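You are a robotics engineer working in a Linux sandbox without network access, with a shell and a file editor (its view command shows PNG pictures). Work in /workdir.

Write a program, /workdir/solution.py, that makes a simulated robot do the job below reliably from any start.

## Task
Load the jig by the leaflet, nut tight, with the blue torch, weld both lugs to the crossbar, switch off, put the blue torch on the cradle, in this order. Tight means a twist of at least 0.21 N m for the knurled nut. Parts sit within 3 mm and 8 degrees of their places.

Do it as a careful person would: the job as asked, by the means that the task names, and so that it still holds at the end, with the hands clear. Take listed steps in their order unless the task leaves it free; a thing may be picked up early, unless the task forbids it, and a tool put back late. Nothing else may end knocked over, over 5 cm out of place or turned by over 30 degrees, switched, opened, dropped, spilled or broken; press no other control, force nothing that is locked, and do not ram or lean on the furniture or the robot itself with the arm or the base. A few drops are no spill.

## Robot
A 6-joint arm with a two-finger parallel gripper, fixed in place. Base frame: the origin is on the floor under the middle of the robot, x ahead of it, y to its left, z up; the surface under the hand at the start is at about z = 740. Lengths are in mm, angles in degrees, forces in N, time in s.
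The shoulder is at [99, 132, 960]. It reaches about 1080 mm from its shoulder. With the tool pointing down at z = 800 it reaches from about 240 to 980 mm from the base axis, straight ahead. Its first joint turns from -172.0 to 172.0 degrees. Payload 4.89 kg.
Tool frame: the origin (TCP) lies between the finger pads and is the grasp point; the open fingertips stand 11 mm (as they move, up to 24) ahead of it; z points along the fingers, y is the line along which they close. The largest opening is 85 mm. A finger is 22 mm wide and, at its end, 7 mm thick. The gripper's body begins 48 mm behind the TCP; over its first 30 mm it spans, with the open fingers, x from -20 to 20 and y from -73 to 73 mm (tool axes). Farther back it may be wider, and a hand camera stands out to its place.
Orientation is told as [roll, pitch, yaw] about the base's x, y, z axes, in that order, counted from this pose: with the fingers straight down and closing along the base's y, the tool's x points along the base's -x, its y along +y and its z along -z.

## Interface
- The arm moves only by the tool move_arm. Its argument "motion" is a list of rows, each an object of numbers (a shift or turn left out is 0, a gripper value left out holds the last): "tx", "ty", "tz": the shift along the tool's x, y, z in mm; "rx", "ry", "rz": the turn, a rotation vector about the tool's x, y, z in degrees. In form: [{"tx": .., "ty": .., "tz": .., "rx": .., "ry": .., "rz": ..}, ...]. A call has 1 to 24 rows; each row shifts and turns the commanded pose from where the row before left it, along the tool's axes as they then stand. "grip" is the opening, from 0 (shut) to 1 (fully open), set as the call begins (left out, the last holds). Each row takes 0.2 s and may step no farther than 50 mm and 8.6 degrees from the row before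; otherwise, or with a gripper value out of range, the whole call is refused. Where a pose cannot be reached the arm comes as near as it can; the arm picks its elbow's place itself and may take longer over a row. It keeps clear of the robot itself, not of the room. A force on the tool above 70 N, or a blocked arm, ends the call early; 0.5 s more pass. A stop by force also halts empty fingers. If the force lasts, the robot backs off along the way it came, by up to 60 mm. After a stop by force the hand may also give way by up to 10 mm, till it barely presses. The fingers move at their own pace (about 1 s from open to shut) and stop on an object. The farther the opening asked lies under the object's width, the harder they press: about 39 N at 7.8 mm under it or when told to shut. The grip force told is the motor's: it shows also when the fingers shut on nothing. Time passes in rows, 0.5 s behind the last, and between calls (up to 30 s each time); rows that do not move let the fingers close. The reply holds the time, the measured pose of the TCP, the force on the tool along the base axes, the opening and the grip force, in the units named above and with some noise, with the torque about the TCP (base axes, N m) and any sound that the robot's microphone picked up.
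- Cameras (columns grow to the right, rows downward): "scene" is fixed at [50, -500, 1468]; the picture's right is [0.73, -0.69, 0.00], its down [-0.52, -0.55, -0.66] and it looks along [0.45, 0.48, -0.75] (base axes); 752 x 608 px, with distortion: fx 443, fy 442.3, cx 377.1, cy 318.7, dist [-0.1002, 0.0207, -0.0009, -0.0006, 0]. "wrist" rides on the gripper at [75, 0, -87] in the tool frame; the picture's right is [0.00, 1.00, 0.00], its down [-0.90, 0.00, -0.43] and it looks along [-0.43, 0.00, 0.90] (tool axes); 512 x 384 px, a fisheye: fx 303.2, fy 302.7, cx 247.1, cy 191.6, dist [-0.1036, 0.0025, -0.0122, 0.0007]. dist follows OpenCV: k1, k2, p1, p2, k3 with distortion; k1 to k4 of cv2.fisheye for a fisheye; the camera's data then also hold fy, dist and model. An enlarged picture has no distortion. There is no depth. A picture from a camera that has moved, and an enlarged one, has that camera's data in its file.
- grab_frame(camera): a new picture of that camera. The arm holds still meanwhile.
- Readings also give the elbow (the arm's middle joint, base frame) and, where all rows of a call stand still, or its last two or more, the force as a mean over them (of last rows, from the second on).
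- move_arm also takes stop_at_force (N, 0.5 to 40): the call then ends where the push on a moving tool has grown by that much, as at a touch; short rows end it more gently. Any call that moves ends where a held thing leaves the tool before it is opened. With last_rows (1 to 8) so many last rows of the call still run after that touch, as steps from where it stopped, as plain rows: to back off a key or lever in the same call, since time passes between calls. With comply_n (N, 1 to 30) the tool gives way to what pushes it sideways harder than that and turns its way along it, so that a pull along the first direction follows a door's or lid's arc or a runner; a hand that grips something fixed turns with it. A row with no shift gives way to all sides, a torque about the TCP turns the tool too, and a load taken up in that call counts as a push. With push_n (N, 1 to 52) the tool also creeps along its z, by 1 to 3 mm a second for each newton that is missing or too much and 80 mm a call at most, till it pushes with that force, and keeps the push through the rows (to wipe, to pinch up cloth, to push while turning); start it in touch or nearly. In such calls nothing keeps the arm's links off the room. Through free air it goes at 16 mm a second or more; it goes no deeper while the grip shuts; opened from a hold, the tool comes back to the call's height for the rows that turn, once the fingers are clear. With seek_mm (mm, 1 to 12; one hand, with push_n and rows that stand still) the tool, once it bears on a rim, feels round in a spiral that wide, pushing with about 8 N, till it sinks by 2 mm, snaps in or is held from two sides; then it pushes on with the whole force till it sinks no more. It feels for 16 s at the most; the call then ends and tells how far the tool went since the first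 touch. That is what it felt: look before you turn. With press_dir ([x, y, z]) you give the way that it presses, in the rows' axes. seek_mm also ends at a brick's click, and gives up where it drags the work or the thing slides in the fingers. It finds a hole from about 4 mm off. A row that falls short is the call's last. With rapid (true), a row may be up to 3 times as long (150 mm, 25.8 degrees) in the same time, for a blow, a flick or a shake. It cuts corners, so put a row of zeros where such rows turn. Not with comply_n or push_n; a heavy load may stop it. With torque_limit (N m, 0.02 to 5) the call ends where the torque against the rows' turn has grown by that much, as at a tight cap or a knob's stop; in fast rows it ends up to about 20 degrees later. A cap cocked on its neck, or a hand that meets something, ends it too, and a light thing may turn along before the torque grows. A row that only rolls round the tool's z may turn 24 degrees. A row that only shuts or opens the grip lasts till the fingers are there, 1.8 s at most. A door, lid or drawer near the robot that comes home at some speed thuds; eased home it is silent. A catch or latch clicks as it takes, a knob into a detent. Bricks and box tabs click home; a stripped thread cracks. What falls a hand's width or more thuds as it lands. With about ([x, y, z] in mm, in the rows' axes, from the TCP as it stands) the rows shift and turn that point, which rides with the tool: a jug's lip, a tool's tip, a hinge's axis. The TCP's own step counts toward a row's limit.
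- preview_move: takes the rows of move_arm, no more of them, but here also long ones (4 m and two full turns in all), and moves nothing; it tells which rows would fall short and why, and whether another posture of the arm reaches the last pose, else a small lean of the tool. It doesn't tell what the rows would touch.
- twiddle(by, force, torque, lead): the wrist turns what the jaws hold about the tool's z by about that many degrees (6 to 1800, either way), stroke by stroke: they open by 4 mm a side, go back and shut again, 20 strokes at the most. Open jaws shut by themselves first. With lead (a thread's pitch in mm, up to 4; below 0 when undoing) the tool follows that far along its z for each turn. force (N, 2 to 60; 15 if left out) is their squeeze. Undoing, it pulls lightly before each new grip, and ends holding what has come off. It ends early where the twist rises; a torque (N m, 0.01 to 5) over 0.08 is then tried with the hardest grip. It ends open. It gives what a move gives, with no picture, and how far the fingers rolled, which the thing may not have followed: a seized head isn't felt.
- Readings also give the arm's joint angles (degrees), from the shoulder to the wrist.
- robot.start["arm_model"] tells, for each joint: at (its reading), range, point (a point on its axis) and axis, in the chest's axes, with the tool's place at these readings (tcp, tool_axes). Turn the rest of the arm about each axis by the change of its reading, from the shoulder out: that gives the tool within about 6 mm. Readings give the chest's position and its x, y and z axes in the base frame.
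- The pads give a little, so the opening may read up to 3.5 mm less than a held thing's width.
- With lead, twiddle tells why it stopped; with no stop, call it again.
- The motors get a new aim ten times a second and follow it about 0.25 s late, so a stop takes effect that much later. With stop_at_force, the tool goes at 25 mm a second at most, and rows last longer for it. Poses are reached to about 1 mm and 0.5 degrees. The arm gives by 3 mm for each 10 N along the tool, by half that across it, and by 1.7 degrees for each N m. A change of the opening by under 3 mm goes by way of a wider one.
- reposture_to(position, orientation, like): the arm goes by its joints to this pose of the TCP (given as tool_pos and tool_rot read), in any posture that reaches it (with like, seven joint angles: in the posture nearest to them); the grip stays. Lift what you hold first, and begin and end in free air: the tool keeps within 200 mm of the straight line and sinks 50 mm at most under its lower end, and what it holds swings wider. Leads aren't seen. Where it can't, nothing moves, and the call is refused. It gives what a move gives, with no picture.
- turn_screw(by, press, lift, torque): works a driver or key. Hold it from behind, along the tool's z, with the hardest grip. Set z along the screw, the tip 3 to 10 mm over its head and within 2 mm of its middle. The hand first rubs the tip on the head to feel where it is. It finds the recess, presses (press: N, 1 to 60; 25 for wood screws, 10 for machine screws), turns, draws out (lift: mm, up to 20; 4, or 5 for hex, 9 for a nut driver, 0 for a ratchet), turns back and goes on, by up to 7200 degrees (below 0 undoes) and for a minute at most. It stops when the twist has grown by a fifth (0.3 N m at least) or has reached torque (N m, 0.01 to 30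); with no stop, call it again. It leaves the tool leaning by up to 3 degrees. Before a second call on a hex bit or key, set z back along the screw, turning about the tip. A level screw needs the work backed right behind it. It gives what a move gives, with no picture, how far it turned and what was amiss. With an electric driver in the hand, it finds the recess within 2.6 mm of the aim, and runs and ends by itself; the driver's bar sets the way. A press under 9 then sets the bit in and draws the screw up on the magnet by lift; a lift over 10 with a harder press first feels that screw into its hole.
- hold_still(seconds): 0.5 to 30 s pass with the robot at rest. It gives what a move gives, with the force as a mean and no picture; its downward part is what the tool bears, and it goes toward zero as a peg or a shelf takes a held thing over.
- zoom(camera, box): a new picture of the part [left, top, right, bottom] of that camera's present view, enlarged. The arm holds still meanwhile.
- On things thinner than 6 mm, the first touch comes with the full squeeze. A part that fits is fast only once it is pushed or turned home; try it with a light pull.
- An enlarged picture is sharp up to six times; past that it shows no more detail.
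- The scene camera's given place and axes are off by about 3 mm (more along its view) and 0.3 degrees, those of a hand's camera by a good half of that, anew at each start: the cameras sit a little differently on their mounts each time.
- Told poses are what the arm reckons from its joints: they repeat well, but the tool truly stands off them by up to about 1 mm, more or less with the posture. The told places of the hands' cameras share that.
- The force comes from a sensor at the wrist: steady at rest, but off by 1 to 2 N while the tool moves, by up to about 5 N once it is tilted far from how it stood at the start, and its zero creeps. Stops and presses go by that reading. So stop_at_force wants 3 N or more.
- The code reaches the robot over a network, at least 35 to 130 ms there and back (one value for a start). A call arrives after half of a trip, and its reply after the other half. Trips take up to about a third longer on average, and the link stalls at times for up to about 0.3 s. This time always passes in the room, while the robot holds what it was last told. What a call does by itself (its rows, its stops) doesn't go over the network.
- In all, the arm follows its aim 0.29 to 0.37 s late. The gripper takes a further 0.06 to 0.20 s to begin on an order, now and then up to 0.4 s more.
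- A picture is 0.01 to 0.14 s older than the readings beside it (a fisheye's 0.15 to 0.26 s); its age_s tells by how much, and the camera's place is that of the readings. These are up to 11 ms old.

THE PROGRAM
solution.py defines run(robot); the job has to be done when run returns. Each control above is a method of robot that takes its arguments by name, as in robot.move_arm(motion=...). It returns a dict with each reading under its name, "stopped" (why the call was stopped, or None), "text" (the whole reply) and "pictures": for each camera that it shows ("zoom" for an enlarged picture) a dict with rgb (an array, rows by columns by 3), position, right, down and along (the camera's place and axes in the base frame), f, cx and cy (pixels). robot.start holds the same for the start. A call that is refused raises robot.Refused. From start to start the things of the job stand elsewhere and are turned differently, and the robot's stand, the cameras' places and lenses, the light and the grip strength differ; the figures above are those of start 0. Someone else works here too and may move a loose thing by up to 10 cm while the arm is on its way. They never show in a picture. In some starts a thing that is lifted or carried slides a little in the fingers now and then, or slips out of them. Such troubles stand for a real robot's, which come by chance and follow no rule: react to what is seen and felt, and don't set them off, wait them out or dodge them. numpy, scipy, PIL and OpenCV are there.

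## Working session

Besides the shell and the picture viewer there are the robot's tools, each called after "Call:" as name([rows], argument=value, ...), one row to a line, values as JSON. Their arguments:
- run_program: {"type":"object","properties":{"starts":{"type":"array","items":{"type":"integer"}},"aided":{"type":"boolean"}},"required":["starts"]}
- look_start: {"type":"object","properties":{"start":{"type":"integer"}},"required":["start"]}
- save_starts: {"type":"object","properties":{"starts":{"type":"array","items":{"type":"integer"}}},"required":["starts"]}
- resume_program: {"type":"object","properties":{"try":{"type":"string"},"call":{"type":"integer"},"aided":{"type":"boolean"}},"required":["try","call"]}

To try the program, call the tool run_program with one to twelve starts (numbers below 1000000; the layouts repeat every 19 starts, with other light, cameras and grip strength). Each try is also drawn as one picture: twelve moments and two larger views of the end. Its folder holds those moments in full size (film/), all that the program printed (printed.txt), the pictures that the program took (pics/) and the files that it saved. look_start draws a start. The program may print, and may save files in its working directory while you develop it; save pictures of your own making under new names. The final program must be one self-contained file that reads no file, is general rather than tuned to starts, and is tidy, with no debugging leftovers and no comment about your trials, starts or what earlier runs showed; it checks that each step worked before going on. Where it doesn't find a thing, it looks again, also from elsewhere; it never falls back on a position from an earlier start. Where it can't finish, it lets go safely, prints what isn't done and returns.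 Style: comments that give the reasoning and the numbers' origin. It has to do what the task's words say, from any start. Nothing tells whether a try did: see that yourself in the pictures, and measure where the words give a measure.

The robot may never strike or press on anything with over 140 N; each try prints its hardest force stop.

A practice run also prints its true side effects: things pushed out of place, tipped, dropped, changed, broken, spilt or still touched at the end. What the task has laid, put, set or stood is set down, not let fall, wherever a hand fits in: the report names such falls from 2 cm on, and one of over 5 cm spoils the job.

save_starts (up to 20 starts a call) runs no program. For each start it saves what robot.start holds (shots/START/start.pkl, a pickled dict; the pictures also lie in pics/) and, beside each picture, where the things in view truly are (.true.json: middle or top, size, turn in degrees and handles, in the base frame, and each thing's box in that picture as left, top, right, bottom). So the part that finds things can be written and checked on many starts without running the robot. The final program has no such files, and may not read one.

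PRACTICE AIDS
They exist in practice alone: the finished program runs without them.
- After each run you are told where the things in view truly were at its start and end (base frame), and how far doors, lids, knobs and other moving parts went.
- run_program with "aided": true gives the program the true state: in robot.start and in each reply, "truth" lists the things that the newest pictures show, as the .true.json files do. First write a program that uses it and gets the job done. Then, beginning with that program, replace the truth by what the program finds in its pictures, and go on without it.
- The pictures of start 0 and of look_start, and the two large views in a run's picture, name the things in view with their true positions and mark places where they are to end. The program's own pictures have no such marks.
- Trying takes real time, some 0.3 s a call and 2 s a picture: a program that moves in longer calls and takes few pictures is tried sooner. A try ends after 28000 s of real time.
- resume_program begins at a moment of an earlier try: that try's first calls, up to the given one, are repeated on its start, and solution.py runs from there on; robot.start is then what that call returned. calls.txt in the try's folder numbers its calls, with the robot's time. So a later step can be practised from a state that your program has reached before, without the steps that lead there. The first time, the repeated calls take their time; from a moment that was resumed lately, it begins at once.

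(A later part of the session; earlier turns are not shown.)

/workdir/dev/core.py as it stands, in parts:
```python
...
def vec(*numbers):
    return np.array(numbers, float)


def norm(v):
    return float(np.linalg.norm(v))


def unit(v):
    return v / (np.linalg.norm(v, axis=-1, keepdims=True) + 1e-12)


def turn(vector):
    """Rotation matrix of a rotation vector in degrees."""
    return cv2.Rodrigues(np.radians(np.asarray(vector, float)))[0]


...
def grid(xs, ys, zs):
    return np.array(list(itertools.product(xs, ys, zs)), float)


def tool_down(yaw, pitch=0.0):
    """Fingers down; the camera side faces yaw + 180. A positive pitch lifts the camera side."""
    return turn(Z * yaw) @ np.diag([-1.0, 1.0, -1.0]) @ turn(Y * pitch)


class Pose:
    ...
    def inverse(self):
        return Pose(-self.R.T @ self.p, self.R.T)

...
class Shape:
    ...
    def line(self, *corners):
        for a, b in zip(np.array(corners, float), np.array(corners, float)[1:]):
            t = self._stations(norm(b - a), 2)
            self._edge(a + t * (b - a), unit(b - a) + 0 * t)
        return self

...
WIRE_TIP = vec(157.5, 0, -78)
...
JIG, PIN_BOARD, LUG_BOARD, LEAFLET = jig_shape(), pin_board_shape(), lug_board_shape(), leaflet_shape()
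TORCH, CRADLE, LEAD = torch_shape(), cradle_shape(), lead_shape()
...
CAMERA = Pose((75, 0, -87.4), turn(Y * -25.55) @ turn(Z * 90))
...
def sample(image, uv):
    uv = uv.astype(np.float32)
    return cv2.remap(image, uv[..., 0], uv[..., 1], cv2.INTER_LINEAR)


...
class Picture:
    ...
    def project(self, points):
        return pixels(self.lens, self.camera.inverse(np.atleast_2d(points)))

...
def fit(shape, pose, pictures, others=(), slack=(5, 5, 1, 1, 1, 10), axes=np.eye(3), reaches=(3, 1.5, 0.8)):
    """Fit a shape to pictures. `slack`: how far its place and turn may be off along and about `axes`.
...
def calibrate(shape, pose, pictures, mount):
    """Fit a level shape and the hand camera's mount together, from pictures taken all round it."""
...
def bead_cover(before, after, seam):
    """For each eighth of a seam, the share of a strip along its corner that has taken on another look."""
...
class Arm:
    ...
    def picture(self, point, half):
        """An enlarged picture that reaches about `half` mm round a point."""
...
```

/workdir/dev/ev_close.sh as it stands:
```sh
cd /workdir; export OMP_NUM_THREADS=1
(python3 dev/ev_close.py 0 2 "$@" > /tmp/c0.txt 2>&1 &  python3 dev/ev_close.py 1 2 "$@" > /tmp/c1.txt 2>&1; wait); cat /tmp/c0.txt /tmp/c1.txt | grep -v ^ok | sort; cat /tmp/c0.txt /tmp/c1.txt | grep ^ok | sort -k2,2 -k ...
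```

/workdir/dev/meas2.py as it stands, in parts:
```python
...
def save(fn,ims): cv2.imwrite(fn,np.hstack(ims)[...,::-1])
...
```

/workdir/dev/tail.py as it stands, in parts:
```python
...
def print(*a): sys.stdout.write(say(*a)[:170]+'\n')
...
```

```bash
cd /workdir && python3 /tmp/an159.py 038_start160 600,120,0 | grep -E "pitch|^\["; grep -h -A14 -E "== try_switch_off" runs/03[12]*/log.txt | grep -E "stop_at_force': 8|hand torch" | cut -c1-150 | head -30; ls runs/017_start112; grep -B8 -A12 "doesn't sink" runs/017_start112/log.txt | cut -c1-190 | head -50
```

```text
[599.79 120.44 756.58] 0.04323885280822127 [-1.84 -0.43  4.21] 0.9779036251244889
370_zoom.png tool [  70.47 -185.15  135.5 ] pitch 20 grip [10.18 -0.16  8.1 ] tip [ 70.71 -37.28  50.35] rot [ 0.37  0.14 -0.24] 0.88
381_zoom.png tool [ -20.18 -184.64  135.28] pitch 20 grip [10.44 -0.09 11.6 ] tip [-22.03 -35.12  49.87] rot [1.62 0.46 0.41] 0.85
390_zoom.png tool [ 209.31 -322.54  171.46] pitch 20 grip [10.5  -0.04 11.54] tip [ 210.23 -173.65   85.1 ] rot [ 1.23  0.4  -0.61] 0.87
397_zoom.png tool [ 211.   -321.01  171.64] pitch 20 grip [10.51 -0.04 11.32] tip [ 211.43 -173.09   83.88] rot [ 0.6   0.22 -0.31] 0.88
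404_zoom.png tool [ 210.59 -321.03  171.97] pitch 20 grip [10.44 -0.08 11.4 ] tip [ 209.73 -173.07   84.07] rot [0.59 0.01 0.3 ] 0.87
430_zoom.png tool [ 210.9  -320.52  171.85] pitch 20 grip [11.05 -0.27  9.23] tip [ 211.1  -174.06   84.63] rot [ 0.01  0.16 -0.27] 0.90
[704 t1514] hand torch [-0.0 0.0 -0.2] [0.0 0.2 -0.0] 0.84
  #707 t1523 move 19 {'stop_at_force': 8} J[211.0 -318.9  89.1] rot[ 0.4  18.8 -134.6] F[-0.7 0.1 -1.1] T[-0.05, -0.1, 0.02] op30.1 g26 stopped in row
[674 t1337] hand torch [0.0 0.0 -0.2] [-0.0 -0.0 -0.0] 0.89
  #677 t1346 move 18 {'stop_at_force': 8} J[210.3 -319.4  88.7] rot[ 0.1  -9.9 -135.1] F[0.9 -1.9 -1.5] T[0.27, 0.04, -0.04] op30.0 g30 stopped in row
[678 t1383] hand torch [-0.0 0.0 -0.1] [0.0 0.1 -0.0] 0.91
  #681 t1392 move 19 {'stop_at_force': 8} J[209.8 -320.1  90.0] rot[ 1.1  20.0 -134.5] F[0.0 0.5 -1.6] T[-0.03, -0.11, 0.01] op30.1 g42 stopped in row
[646 t1328] hand torch [-0.1 0.0 -0.2] [0.0 0.1 -0.1] 0.89
  #649 t1337 move 18 {'stop_at_force': 8} J[208.6 -321.2  89.3] rot[ 1.0  18.3 -134.5] F[0.7 -1.0 -1.6] T[0.09, 0.04, 0.03] op29.9 g34 stopped in row 
[541 t1188] hand torch [-0.1 0.0 -0.3] [-0.0 0.2 0.0] 0.85
  #544 t1196 move 18 {'stop_at_force': 8} J[211.1 -320.5  89.5] rot[-0.3 20.0 -45.6] F[0.7 0.3 -3.0] T[-0.05, 0.13, 0.05] op29.9 g31 stopped in row 17
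[613 t1277] hand torch [0.0 0.0 -0.1] [0.0 0.1 -0.0] 0.89
  #616 t1286 move 19 {'stop_at_force': 8} J[210.3 -319.9  88.6] rot[ 0.2 -10.4 -135.4] F[0.2 -1.0 -1.5] T[0.17, 0.02, 0.04] op30.0 g30 stopped in row 
[638 t1609] hand torch [-0.0 -0.0 -0.4] [0.0 0.2 -0.0] 0.91
  #641 t1618 move 18 {'stop_at_force': 8} J[209.4 -320.7  90.3] rot[ 0.0  19.9 -135.3] F[0.6 -0.8 -1.5] T[0.08, 0.05, 0.1] op30.0 g41 stopped in row 1
[632 t1391] hand torch [-0.0 0.0 0.0] [0.0 0.1 -0.0] 0.88
  #635 t1400 move 18 {'stop_at_force': 8} J[209.7 -320.5  89.0] rot[0.2 19.4 -45.5] F[1.0 0.3 -1.1] T[-0.1, 0.12, 0.04] op29.9 g40 stopped in row 18: 
[631 t1350] hand torch [-0.0 -0.0 -0.0] [0.0 0.0 -0.0] 0.88
  #634 t1359 move 18 {'stop_at_force': 8} J[209.5 -321.4  89.4] rot[ 0.6  20.2 -134.7] F[0.2 -0.5 -1.5] T[0.03, -0.01, -0.02] op30.1 g39 stopped in ro
calls.txt
dbg.pkl
film
film.png
log.txt
pics
printed.txt
solution.py
[343 t826] == try_switch_off 
  #344 t829 move 12  J[209.8 -295.5 172.3] rot[ 0.8  0.1 -134.8] F[-0.3 0.1 -4.6] T[0.04, -0.1, -0.04] op29.9 g22  
  #345 zoom z93
[345 t829] hand torch [0.0 -0.0 0.1] [0.1 -0.0 0.0] 0.84
  #346 t833 move 13 {'stop_at_force': 6} J[209.8 -322.2 114.0] rot[ 0.9  -0.6 -134.8] F[0.6 0.0 -3.8] T[0.05, -0.01, -0.04] op29.9 g23  
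  #347 t834 move 1  J[209.9 -320.7 114.0] rot[ 0.9  -0.6 -134.8] F[0.9 0.4 -4.3] T[0.0, 0.04, -0.04] op29.9 g23  
  #348 t838 move 19 {'stop_at_force': 8} J[210.0 -321.4  97.2] rot[ 0.7  -0.6 -134.8] F[0.7 0.0 -1.8] T[0.02, 0.04, -0.02] op29.9 g22 stopped in row 17: the force on the tool changed by as m
  #349 t840 move 5 {'stop_at_force': 18} J[209.8 -320.6 121.4] rot[ 1.0  -0.1 -134.9] F[0.6 0.1 -4.8] T[0.02, 0.01, -0.05] op29.9 g23  
[349 t840] Once more: the torch doesn't sink into its cradle
  #350 t843 move 6 {'stop_at_force': 15} J[210.0 -295.8 172.2] rot[ 1.0  -0.1 -134.9] F[0.4 0.0 -4.8] T[0.06, 0.02, -0.06] op29.9 g23  
  #351 t844 move 3  J[209.8 -295.6 172.8] rot[ 1.0  -0.1 -134.9] F[0.4 0.8 -4.3] T[-0.05, 0.03, -0.06] op29.9 g22  
  #352 zoom z94
[352 t844] hand torch [0.3 -0.1 5.5] [-0.1 0.2 0.1] 0.81
  #353 t850 move 12 {'stop_at_force': 6} J[209.2 -321.4 119.5] rot[ 0.7  -0.9 -134.4] F[0.1 0.0 -3.9] T[0.06, -0.04, -0.04] op29.9 g22  
  #354 t851 move 1  J[209.2 -321.4 119.2] rot[ 0.6  -0.8 -135.0] F[0.5 0.3 -3.9] T[0.01, 0.02, -0.02] op29.9 g22  
  #355 t855 move 18 {'stop_at_force': 8} J[210.3 -321.2  97.0] rot[ 0.7  -0.6 -135.0] F[0.3 0.5 -2.6] T[-0.05, 0.02, 0.0] op29.9 g23 stopped in row 18: the force on the tool changed by as mu
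  #356 t857 move 1 {'grip': 0.64} J[210.3 -321.2  97.0] rot[ 0.7  -0.6 -135.0] F[0.4 0.9 -0.6] T[-0.15, 0.07, -0.01] op54.9 g0  
  #357 t859 move 8 {'stop_at_force': 15} J[210.5 -321.6 136.7] rot[ 0.8  -0.6 -135.0] F[1.2 0.0 -0.8] T[0.02, 0.17, -0.04] op54.9 g0  
  #358 t862 move 12 {'grip': 1.0} J[167.2 -321.7 314.1] rot[0.2 -5.0 -59.8] F[0.2 -0.5 -1.2] T[0.05, 0.04, -0.03] op85.3 g0  
  #359 zoom z95
  #360 t865 move 7 {'grip': 1.0} J[219.3 -129.0 314.6] rot[0.2 -5.0 -59.8] F[-0.4 -0.6 -0.8] T[0.06, -0.06, -0.01] op85.3 g0  
```

```bash
cd /workdir && cat > /tmp/beads.py <<'E'
import sys,glob,json,pickle,os; sys.path.insert(0,'/workdir/dev')
from core import *
from PIL import Image
from multiprocessing import Pool
def load(g,mount=CAMERA,op=85):
    d=json.load(open(g[:-3]+'json')); d['rgb']=np.array(Image.open(g).convert('RGB'))
    axes=Rotation.from_matrix(np.c_[d['right'],d['down'],d['along']]).as_matrix()
    return Picture(d,np.array(d['position'])-axes@CAMERA.R.T@CAMERA.p,op,mount)
def work(run):
    fs=sorted(glob.glob(run+'/pics/*_zoom.png'),key=lambda g:int(g.split('/')[-1].split('_')[0]))
    if len(fs)<60: return None
    pics=[load(g) for g in fs[:4]]
    rough=next(filter(None,map(spot_jig,pics)),None)
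    if rough is None: return None
    jig,mount,sc=calibrate(JIG,rough,pics,CAMERA)
    if sc<0.8: return None
    out=[]
    for g in fs[-45:]:
        d=json.load(open(g[:-3]+'json'))
        axes=Rotation.from_matrix(np.c_[d['right'],d['down'],d['along']]).as_matrix()
        t=jig.inverse(np.array(d['position'])-axes@CAMERA.R.T@CAMERA.p)
        for m in (45,-45):
            if norm(t-vec(m-83,-152,195))<6: out.append((m,g))
    return run,(jig.p,jig.R),(mount.p,mount.R),out
if __name__=='__main__':
    runs=sorted(glob.glob('/workdir/runs/03[3678]_*'))
    with Pool(os.cpu_count()) as p: R=[r for r in p.map(work,runs) if r]
    pickle.dump(R,open('/tmp/beads.pkl','wb')); print(len(runs),len(R),os.cpu_count())
    for run,j,m,out in R:
        jig,mount=Pose(*j),Pose(*m); first={}; line=[]
        for mid,g in out:
            p=load(g,mount,30)
            if mid in first: line.append(str((100*bead_cover(first[mid],p,jig@Pose((mid,-20,28)))).astype(int)))
            first.setdefault(mid,p)
        print(run[-8:],*line)
E
time python3 /tmp/beads.py
```

```text
42 42 2
start123 [33 37 44 49 70 64 63 67] [39 35 44 43 47 45 50 41]
start124 [0 0 0 0 0 0 0 3] [35 38 39 62 64 66 75 76] [33 35 44 51 55 40 40 40]
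start125 [32 48 52 55 67 54 61 76] [43 44 55 60 41 38 43 43]
start126 [43 48 44 47 59 56 75 78] [31 40 36 40 46 44 42 38]
start127 [38 35 38 38 49 45 44 47] [36 38 40 38 40 35 38 37]
start128
start129 [33 36 40 75 67 69 80 75] [68 79 78 70 76 75 76 73]
start130 [36 39 43 43 44 34 44 43] [63 63 68 73 70 72 75 58]
start132 [30 40 38 38 46 44 50 49] [39 53 55 62 60 58 67 61]
start133 [33 40 40 33 44 37 40 40] [43 47 44 46 46 43 44 46]
tart1002 [32 37 27 32 33 32 53 45] [47 49 59 78 63 56 59 53]
tart1006 [32 37 41 60 70 73 72 74] [36 43 42 46 44 50 43 53]
tart1019 [44 44 38 49 49 49 47 50] [33 36 36 36 50 41 35 44]
tart1024 [46 61 70 73 47 51 71 64] [45 39 41 44 44 40 46 39]
tart1029 [50 47 46 53 50 52 63 60] [33 36 49 50 54 55 49 42]
tart1034 [42 46 36 49 56 70 72 80] [41 40 41 43 50 41 41 45]
start125 [24 36 28 55 54 44 70 72] [55 77 80 77 77 74 75 72]
start128 [43 47 50 48 52 51 57 60] [36 43 38 39 49 39 44 39]
start134 [41 44 47 43 46 39 38 38] [26 27 29 30 23 23 22 24]
start135 [46 59 50 74 70 73 80 82] [44 43 46 44 50 52 56 41]
start137 [51 46 60 49 55 64 70 75] [40 46 51 45 53 52 54 58]
start138 [41 49 46 42 50 41 36 39] [44 44 51 49 57 40 47 44]
start139 [35 40 37 47 48 48 52 50] [41 36 36 33 53 43 47 43]
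start140 [36 40 44 49 64 66 72 73] [41 41 40 36 30 26 32 28]
start142 [37 58 71 70 70 75 78 72] [43 35 40 51 55 46 50 49]
start143 [43 40 40 47 51 41 47 40] [38 41 50 48 49 39 41 46]
start146 [33 43 41 44 38 43 41 44] [40 39 43 44 38 46 52 36]
start148
start149 [38 41 46 55 69 53 73 78] [38 38 39 40 48 45 52 63]
start152 [37 37 27 37 46 38 43 38] [38 42 48 57 61 69 67 73]
start153 [38 50 53 58 72 64 80 78] [37 61 67 81 70 75 81 78]
start154 [46 50 43 60 51 48 48 44] [36 42 40 43 57 44 46 47]
start155 [41 46 46 49 43 36 57 61] [46 45 50 47 52 47 59 49]
start156 [49 53 51 51 52 66 78 81] [43 49 49 52 53 44 43 46]
start157 [50 43 47 54 52 55 70 76] [36 41 50 61 57 37 40 38]
start158 [36 33 40 38 50 41 46 50] [46 55 51 56 60 60 58 63]
start159 [39 40 40 42 43 35 41 40] [ 7  6  6  0  1  1  0 21] [10  7  6  3  1  0  0 19] [12 24 26 24 32 30 34 41]
start160 [50 61 59 59 70 65 75 68] [40 44 37 40 58 56 54 53]
start161 [46 72 79 80 82 81 79 75] [38 46 61 69 61 72 75 62]
start162 [34 40 43 44 58 56 62 62] [49 52 55 57 61 66 61 48]
start163 [40 46 43 55 30 28 36 47] [31 44 38 49 40 43 45 47]
start164 [54 66 72 70 77 52 72 72] [39 41 41 44 48 50 46 44]
real	0m48.049s
user	1m14.295s
sys	0m0.982s
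```

```bash
cd /workdir && cat > /tmp/inh.py <<'E'
import sys,glob,json,pickle,os,time; sys.path.insert(0,'/workdir/dev'); sys.path.insert(0,'/tmp')
os.environ['OMP_NUM_THREADS']=os.environ['OPENBLAS_NUM_THREADS']='1'
from core import *
from beads import load
from multiprocessing import Pool
np.set_printoptions(precision=1,suppress=True,floatmode='fixed',linewidth=200)
def loose(expected,picture,always):
    tool=picture.tool; closing=tool.R[:,1]; down=unit(-Z+closing[2]*closing); axes=np.c_[np.cross(closing,down),closing,down]
    def refine(g): return fit(TORCH,g,[picture],[],(1.2,0.4,6,0.4,4,0.4),axes,(2,1,0.6))
    def slid(drop,pivot):
        R=turn(closing*pivot); return Pose(tool.p+R@(expected.p-tool.p)+drop*down,R@expected.R)
    best=refine(expected)
    if always or best[1]<0.8:
        tries=[refine(slid(d,p)) for d in range(0,13,4) for p in (0,5,-5)]
        best=max([best]+[(o,w-0.02) for o,w in tries],key=lambda t:t[1])
    return refine(best[0])
def work(r):
    run,j,m,_=r; jig,mount=Pose(*j),Pose(*m)
    fs=sorted(glob.glob(run+'/pics/*_zoom.png'),key=lambda g:int(g.split('/')[-1].split('_')[0]))
    line=[]; seen=None
    for g in fs[-45:]:
        d=json.load(open(g[:-3]+'json'))
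        axes=Rotation.from_matrix(np.c_[d['right'],d['down'],d['along']]).as_matrix()
        tool=Pose(np.array(d['position'])-axes@CAMERA.R.T@CAMERA.p,axes@CAMERA.R.T); t=jig.inverse(tool.p)
        if t[2]>280: seen=None
        if not (t[1]<-165 and 120<t[2]<200 and d['f']<300): continue
        p=load(g,mount,30)
        if seen is None:
            pitch=5*round(math.degrees(math.asin(tool.R[2,0]))/5)
            seen=Pose((10,0,10),tool_down(180,pitch)); line.append('|p%d'%pitch); ref=None
        pose,s=loose(p.tool@seen.inverse,p,False)
        seen=pose.inverse@p.tool
        tip=turn(Y*-pitch*-1)@seen.inverse(WIRE_TIP) if 0 else tool_down(180,pitch)@seen.inverse(WIRE_TIP)
        if ref is None: ref=tip; line.append('%s %.2f'%(tip-WIRE_TIP+vec(10,0,10),s))
        else: line.append('%s %.2f'%(tip-ref,s))
    return run[-8:]+' '+' '.join(line)
if __name__=='__main__':
    R=pickle.load(open('/tmp/beads.pkl','rb'))
    with Pool(2) as p:
        for l in p.imap(work,R): print(l.replace('[ ','[').replace('  ',' '))
E
time python3 /tmp/inh.py
```

```text
start123 |p-10 [1.1 -0.1 1.6] 0.86 [0.6 0.0 0.7] 0.83 [-0.1 0.1 -0.0] 0.90 |p-10 [-0.8 -0.1 1.0] 0.91
start124 |p20 [5.1 0.3 10.9] 0.88 [-0.7 -0.0 0.4] 0.87 |p20 [0.5 0.0 1.9] 0.84 [3.9 0.6 6.6] 0.89 [8.0 -0.3 15.1] 0.85 |p20 [-0.3 0.4 1.9] 0.88
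start125 |p20 [1.4 0.4 0.5] 0.89 [0.1 0.0 0.2] 0.89 [-0.2 -0.1 0.1] 0.90 |p20 [-1.1 -0.8 1.7] 0.88
start126 |p20 [0.7 0.4 2.4] 0.81 [0.2 0.2 -0.2] 0.82 [-0.4 0.0 0.2] 0.87 |p20 [-0.4 -0.3 0.9] 0.86
start127 |p20 [0.6 0.3 1.8] 0.79 [0.0 0.2 0.4] 0.81 [-0.3 0.3 0.1] 0.86 |p20 [0.0 0.7 1.3] 0.87
start128 
start129 |p20 [-0.6 1.1 -1.1] 0.83 [0.2 0.0 0.3] 0.83 [-0.2 -0.1 0.2] 0.88 |p20 [-0.2 0.7 1.4] 0.88
start130 |p20 [0.4 -0.1 0.4] 0.85 [0.6 0.0 -0.5] 0.82 [0.1 -0.0 -0.6] 0.87 |p20 [-1.2 0.3 0.8] 0.87
start132 |p20 [0.0 0.6 2.0] 0.86 [-0.0 0.1 0.2] 0.85 [-0.5 -0.1 0.5] 0.91 |p20 [-0.6 0.5 -0.5] 0.90
start133 |p20 [1.4 0.8 1.5] 0.82 [0.0 -0.0 0.0] 0.81 [-0.3 -0.3 -0.2] 0.84 |p20 [1.0 -0.5 1.0] 0.85
tart1002 |p20 [0.5 0.1 1.7] 0.80 [0.0 -0.1 0.2] 0.79 [-0.3 -0.2 0.5] 0.85 |p20 [0.5 -0.6 0.9] 0.84
tart1006 |p20 [1.5 -0.1 1.0] 0.81 [0.1 0.3 0.0] 0.81 [-0.2 0.2 0.1] 0.85 |p20 [-0.5 0.4 0.1] 0.87
tart1019 |p20 [0.4 0.1 2.1] 0.80 [0.0 0.2 -0.0] 0.81 [-0.4 0.1 -0.2] 0.86 |p20 [-0.7 -0.0 -0.3] 0.84
tart1024 |p0 [0.1 -0.2 1.3] 0.89 [0.1 0.2 -0.1] 0.90 [-0.1 0.2 -0.0] 0.84 |p0 [-0.2 -0.5 0.2] 0.84
tart1029 |p20 [-0.6 0.4 1.6] 0.82 [1.2 0.2 -0.3] 0.83 [1.2 0.1 -0.7] 0.87 |p20 [-1.9 -0.6 1.1] 0.84
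tart1034 |p20 [1.5 0.3 4.6] 0.86 [-0.0 -0.1 0.1] 0.86 [1.6 0.3 -3.3] 0.88 |p20 [-0.1 -0.1 1.0] 0.89
start125 |p20 [-0.0 0.2 0.9] 0.84 [0.0 0.1 -0.0] 0.84 [-0.1 -0.2 0.0] 0.88 |p20 [-0.2 -1.0 2.9] 0.88
start128 |p20 [1.2 -0.0 0.4] 0.87 [0.2 0.0 0.0] 0.84 [-0.1 -0.0 0.3] 0.91 |p20 [1.0 -1.0 4.7] 0.91
start134 |p20 [0.8 0.5 0.5] 0.85 [0.2 0.0 0.1] 0.85 [-0.1 -0.1 0.1] 0.91 |p20 [-0.2 -0.7 2.1] 0.89
start135 |p-20 [-0.2 0.1 -0.3] 0.86 [-0.3 0.0 -0.3] 0.86 [-0.8 0.1 -0.9] 0.86 |p-20 [-1.5 0.3 -2.1] 0.89
start137 |p20 [-0.8 0.7 0.7] 0.84 [0.2 0.0 0.3] 0.83 [-0.3 0.0 0.5] 0.88 |p20 [-0.2 0.7 -0.7] 0.90
start138 |p10 [-1.3 -0.3 -0.2] 0.89 [0.3 0.1 0.1] 0.88 [0.2 0.1 0.1] 0.87 |p10 [-1.2 0.6 2.2] 0.86
start139 |p20 [1.1 -0.5 -1.5] 0.78 [0.3 0.3 -0.5] 0.78 [-0.6 0.2 -0.3] 0.83 |p20 [0.2 -0.2 1.8] 0.85
start140 |p20 [0.0 -0.1 -0.2] 0.84 [0.0 -0.2 0.0] 0.84 [-0.3 -0.3 0.2] 0.90 |p20 [-1.3 0.5 1.7] 0.89
start142 |p-10 [1.2 0.1 -1.0] 0.87 [0.2 -0.1 0.2] 0.87 [-0.1 -0.1 -0.1] 0.89 |p-10 [-0.7 0.0 -0.1] 0.87
start143 |p20 [-1.2 0.1 1.5] 0.81 [0.1 0.0 -0.1] 0.82 [-0.3 -0.2 0.7] 0.87 |p20 [-2.6 -0.9 0.6] 0.88
start146 |p20 [1.4 1.0 0.6] 0.88 [0.3 0.1 -0.0] 0.86 [-0.1 -0.0 0.0] 0.91 |p20 [-0.1 0.6 -0.1] 0.91
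start148 
start149 |p20 [0.2 0.1 2.0] 0.85 [0.1 0.1 -0.0] 0.86 [-0.2 -0.0 -0.0] 0.90 |p20 [-1.5 1.0 1.9] 0.88
start152 |p20 [0.5 1.2 0.6] 0.81 [0.1 0.0 0.1] 0.80 [2.1 -1.3 2.2] 0.85 |p20 [-0.2 0.6 0.6] 0.87
start153 |p20 [1.2 1.4 3.1] 0.85 [0.1 -0.1 -0.0] 0.83 [2.0 -0.9 3.9] 0.87 |p20 [-0.1 0.4 2.1] 0.88
start154 |p-20 [-0.4 -0.6 1.1] 0.85 [-0.1 0.2 -0.0] 0.83 [-0.3 0.4 -0.3] 0.85 |p-20 [-0.8 -0.5 0.9] 0.85
start155 |p20 [-0.8 0.5 -0.2] 0.83 [0.2 0.3 -0.0] 0.83 [-0.4 0.4 0.1] 0.87 |p20 [-1.3 0.3 3.3] 0.87
start156 |p20 [-0.7 -0.0 -0.9] 0.83 [0.1 0.4 -0.1] 0.82 [-0.2 0.5 -0.3] 0.86 |p20 [0.5 0.4 0.8] 0.87
start157 |p10 [-1.0 0.1 -0.5] 0.85 [0.1 0.0 0.1] 0.84 [-0.0 0.0 0.1] 0.85 |p10 [-0.6 0.5 -0.8] 0.86
start158 |p20 [0.2 0.7 0.9] 0.86 [0.3 0.0 -0.6] 0.84 [-0.1 -0.2 -0.0] 0.90 |p20 [0.7 0.9 1.3] 0.88
start159 |p20 [1.2 0.6 0.3] 0.85 [0.1 0.0 -0.1] 0.84 [-1.5 -0.1 -5.2] 0.86 [-1.8 -0.1 -5.2] 0.91 |p20 [-0.5 -0.5 2.5] 0.88
start160 |p20 [0.4 -0.4 3.0] 0.87 [2.7 0.8 0.2] 0.86 [2.5 0.8 0.5] 0.87 [2.4 0.7 0.3] 0.88 [2.2 0.6 -0.1] 0.88 |p20 [-0.7 -0.6 1.6] 0.89
start161 |p-10 [0.2 -0.2 1.5] 0.87 [0.5 0.1 0.5] 0.85 [-0.3 0.2 -0.5] 0.89 |p-10 [0.7 -0.1 1.1] 0.89
start162 |p20 [0.4 0.6 2.3] 0.85 [0.0 0.1 0.0] 0.84 [-0.3 -0.0 0.3] 0.88 |p20 [-1.2 -0.3 1.0] 0.85
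start163 |p20 [-0.6 0.5 1.5] 0.85 [0.0 0.1 -0.0] 0.84 [-0.2 0.1 -0.3] 0.89 |p20 [-1.5 -0.5 0.9] 0.90
start164 |p20 [0.7 0.1 2.6] 0.83 [0.1 0.2 -0.2] 0.81 [-0.5 0.2 0.4] 0.85 |p20 [0.0 -1.0 1.2] 0.85
real	0m18.996s
user	0m35.867s
sys	0m0.595s
```

```bash
cd /workdir && cat > /tmp/strips.py <<'E'
import sys,pickle; sys.path.insert(0,'/workdir/dev'); sys.path.insert(0,'/tmp')
from core import *
from beads import load
from PIL import Image,ImageDraw
R=pickle.load(open('/tmp/beads.pkl','rb')); S=[]
for run,j,m,out in R:
    jig,mount=Pose(*j),Pose(*m); first={}
    for mid,g in out:
        p=load(g,mount,30); seam=jig@Pose((mid,-20,28))
        if mid in first: S.append((run.split('start')[1]+'/%d'%mid,first[mid],p,seam))
        first.setdefault(mid,p)
def strip(p,seam):
    pts=seam(grid(np.arange(-26,26,1/6),np.arange(7,-8,-1/6),[0]))
    return sample(p.rgb,p.project(pts).reshape(312,-1,2)).transpose(1,0,2)
D=[(n,strip(a,s),strip(b,s)) for n,a,b,s in S]
pickle.dump(D,open('/tmp/strips.pkl','wb'))
W=Image.new('RGB',(5*318,94*((len(D)+4)//5)))
for k,(n,a,b) in enumerate(D):
    im=Image.fromarray(np.ascontiguousarray(b)); d=ImageDraw.Draw(im); d.text((30,0),n,fill='yellow')
    d.line((0,42,14,42),fill='red'); d.line((298,42,312,42),fill='red'); W.paste(im,(318*(k%5),94*(k//5)))
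W.save('/tmp/c.png'); print(len(D))
E
python3 /tmp/strips.py
```

```text
83
```

View /tmp/c.png

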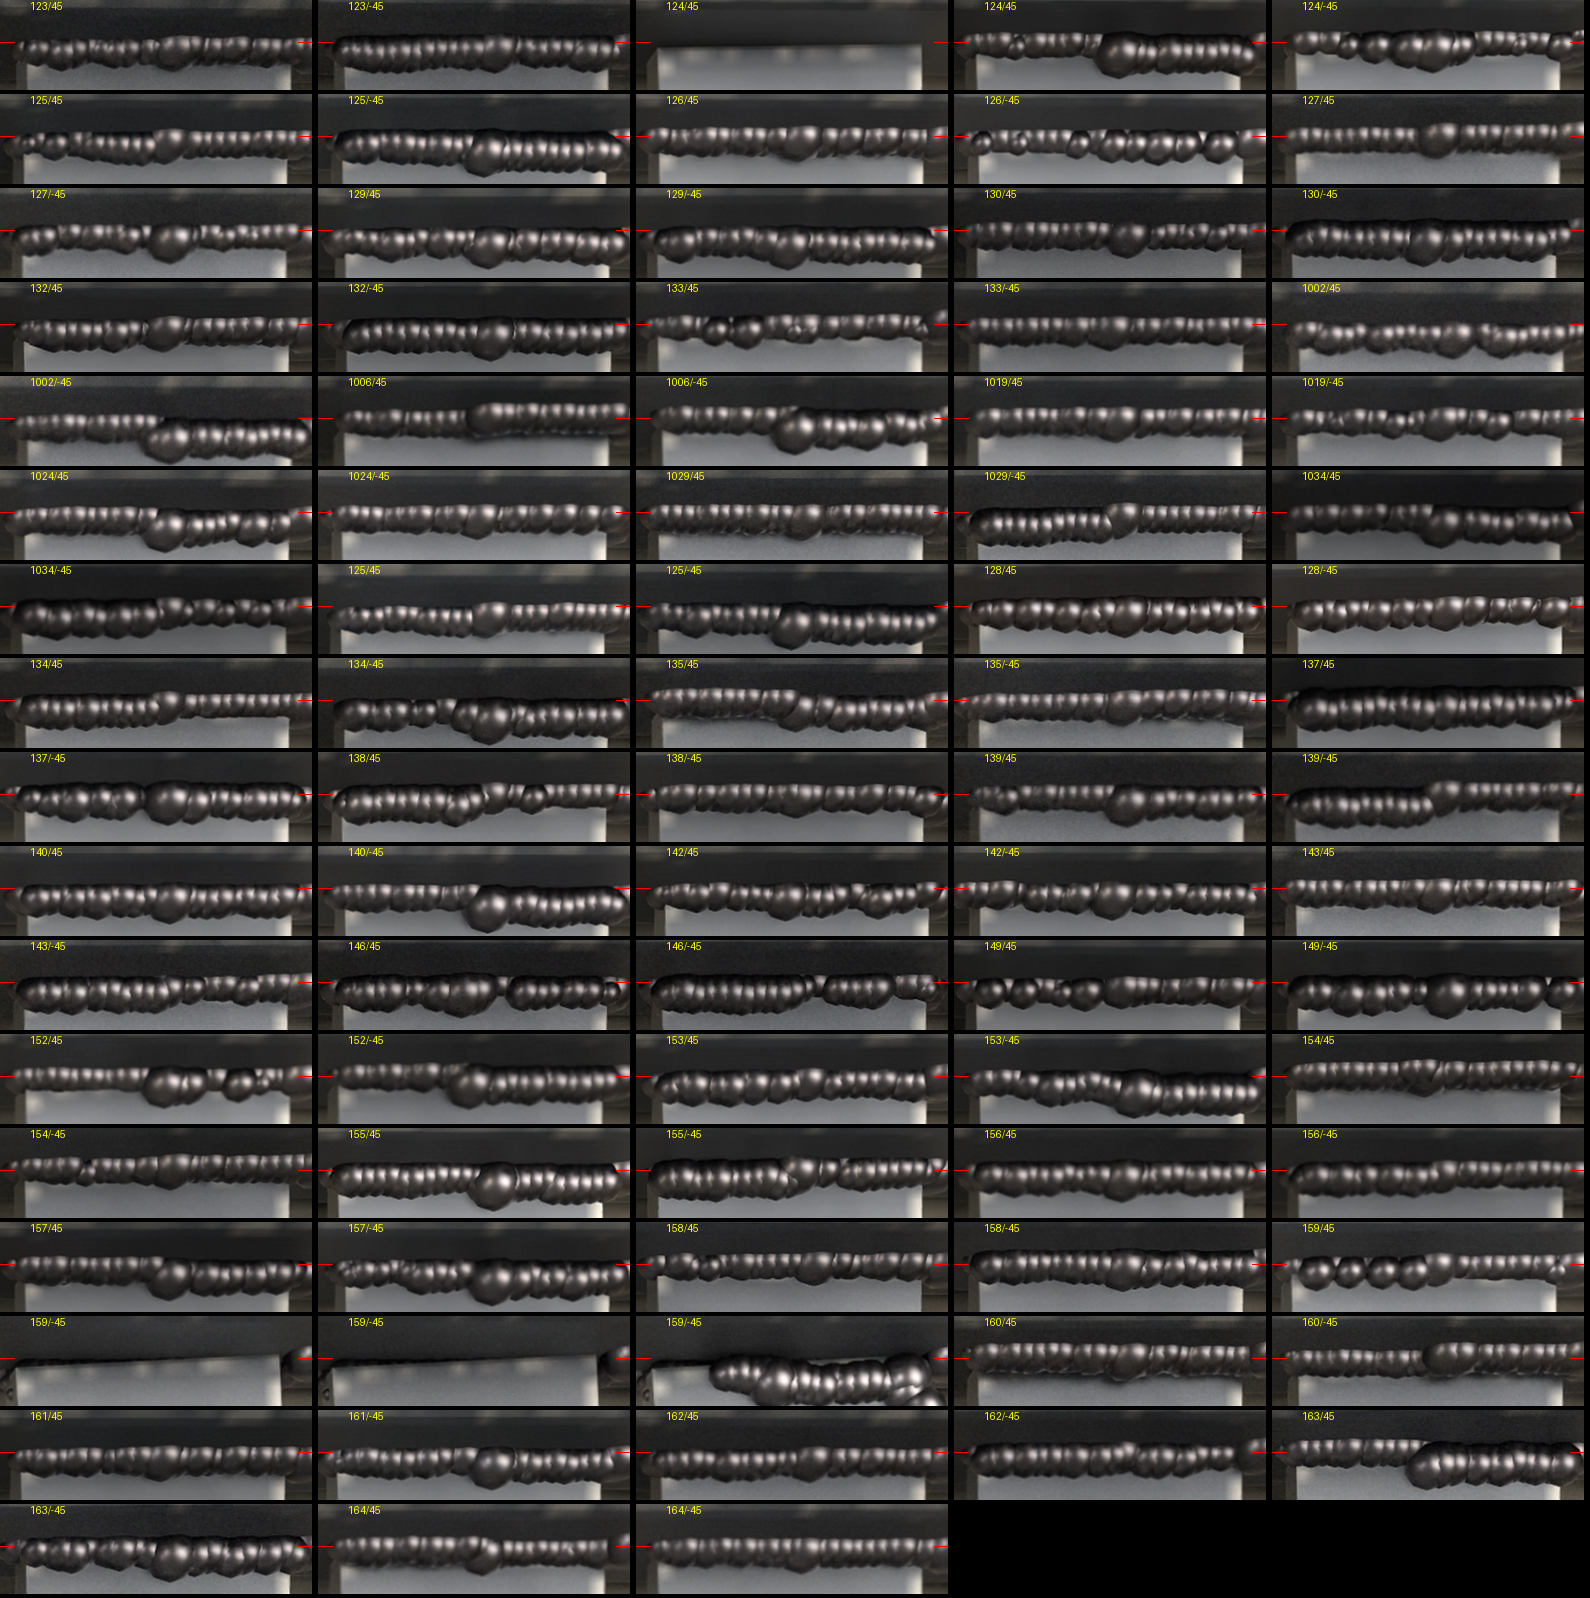

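```bash
cd /workdir && cat > /tmp/rough.py <<'E'
import sys,pickle; sys.path.insert(0,'/workdir/dev'); sys.path.insert(0,'/tmp')
from core import *
from beads import load
np.set_printoptions(linewidth=200)
R=pickle.load(open('/tmp/beads.pkl','rb')); S=[]
for run,j,m,out in R:
    jig,mount=Pose(*j),Pose(*m); first={}
    for mid,g in out:
        p=load(g,mount,30); seam=jig@Pose((mid,-20,28))
        if mid in first: S.append((run.split('start')[1]+'/%d'%mid,first[mid],p,seam))
        first.setdefault(mid,p)
def ripple(picture,seam,lo=-2.5,hi=2):
    points=seam(grid(np.arange(-21.875,22,0.25),np.arange(lo,hi+.1,0.25),[0]))
    strip=np.log(sample(picture.rgb,picture.project(points).reshape(176,-1,2)).mean(2)+15)
    fine,broad=(cv2.GaussianBlur(strip,(0,0),sigmaX=1,sigmaY=s) for s in (1,6))
    return np.abs(fine-broad).reshape(8,-1).mean(1)
A=np.array([ripple(a,s) for n,a,b,s in S]); B=np.array([ripple(b,s) for n,a,b,s in S])
print('before max',(1000*A.max(0)).astype(int),'median',(1000*np.median(A,0)).astype(int))
o=np.argsort((B-A).min(1))
for i in o[:14]: print(S[i][0],(1000*A[i]).astype(int),(1000*B[i]).astype(int))
print('median',(1000*np.median(B,0)).astype(int))
E
python3 /tmp/rough.py
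```

```text
before max [53 27 21 31 26 29 33 50] median [24 20 16 23 19 23 16 24]
159/-45 [26 22 18 24 20 25 17 28] [ 37  34  23  35  19  31  12 195]
159/-45 [26 22 18 24 20 25 17 28] [ 38  29  21  34  24  30  13 182]
124/45 [24 18 15 23 17 22 14 24] [20 17 15 24 18 25 15 42]
159/-45 [26 22 18 24 20 25 17 28] [ 39  94 112  88  90  70 100  92]
1029/-45 [21 20 19 26 22 29 17 48] [118 120 115 138 157  97  88  72]
142/45 [42 19 16 17 21 16 17 16] [ 69 105  97  86 138 154 127 126]
1002/-45 [28 21 18 24 18 24 15 28] [ 59  82  82 100 105  79  73  62]
125/-45 [19 19 13 20 17 18 12 19] [ 90 106 108 133 122  73  78  57]
1024/45 [21 19 14 20 17 17 13 18] [ 62  80  79 120 150  85 115 124]
127/-45 [23 21 21 26 19 27 18 34] [104 102  89 166 125 129 118  76]
132/45 [29 20 16 25 18 25 16 23] [ 71  97  99 103 105 100  78 111]
161/45 [22 18 16 20 17 20 12 26] [65 72 94 78 97 97 94 81]
153/-45 [24 20 15 23 19 22 16 22] [115 137 123 111 140 112  81  66]
155/45 [22 18 16 23 18 25 12 50] [110 116 108  98 155 118 123  94]
median [ 94 105 104 118 126 112 100  97]
```

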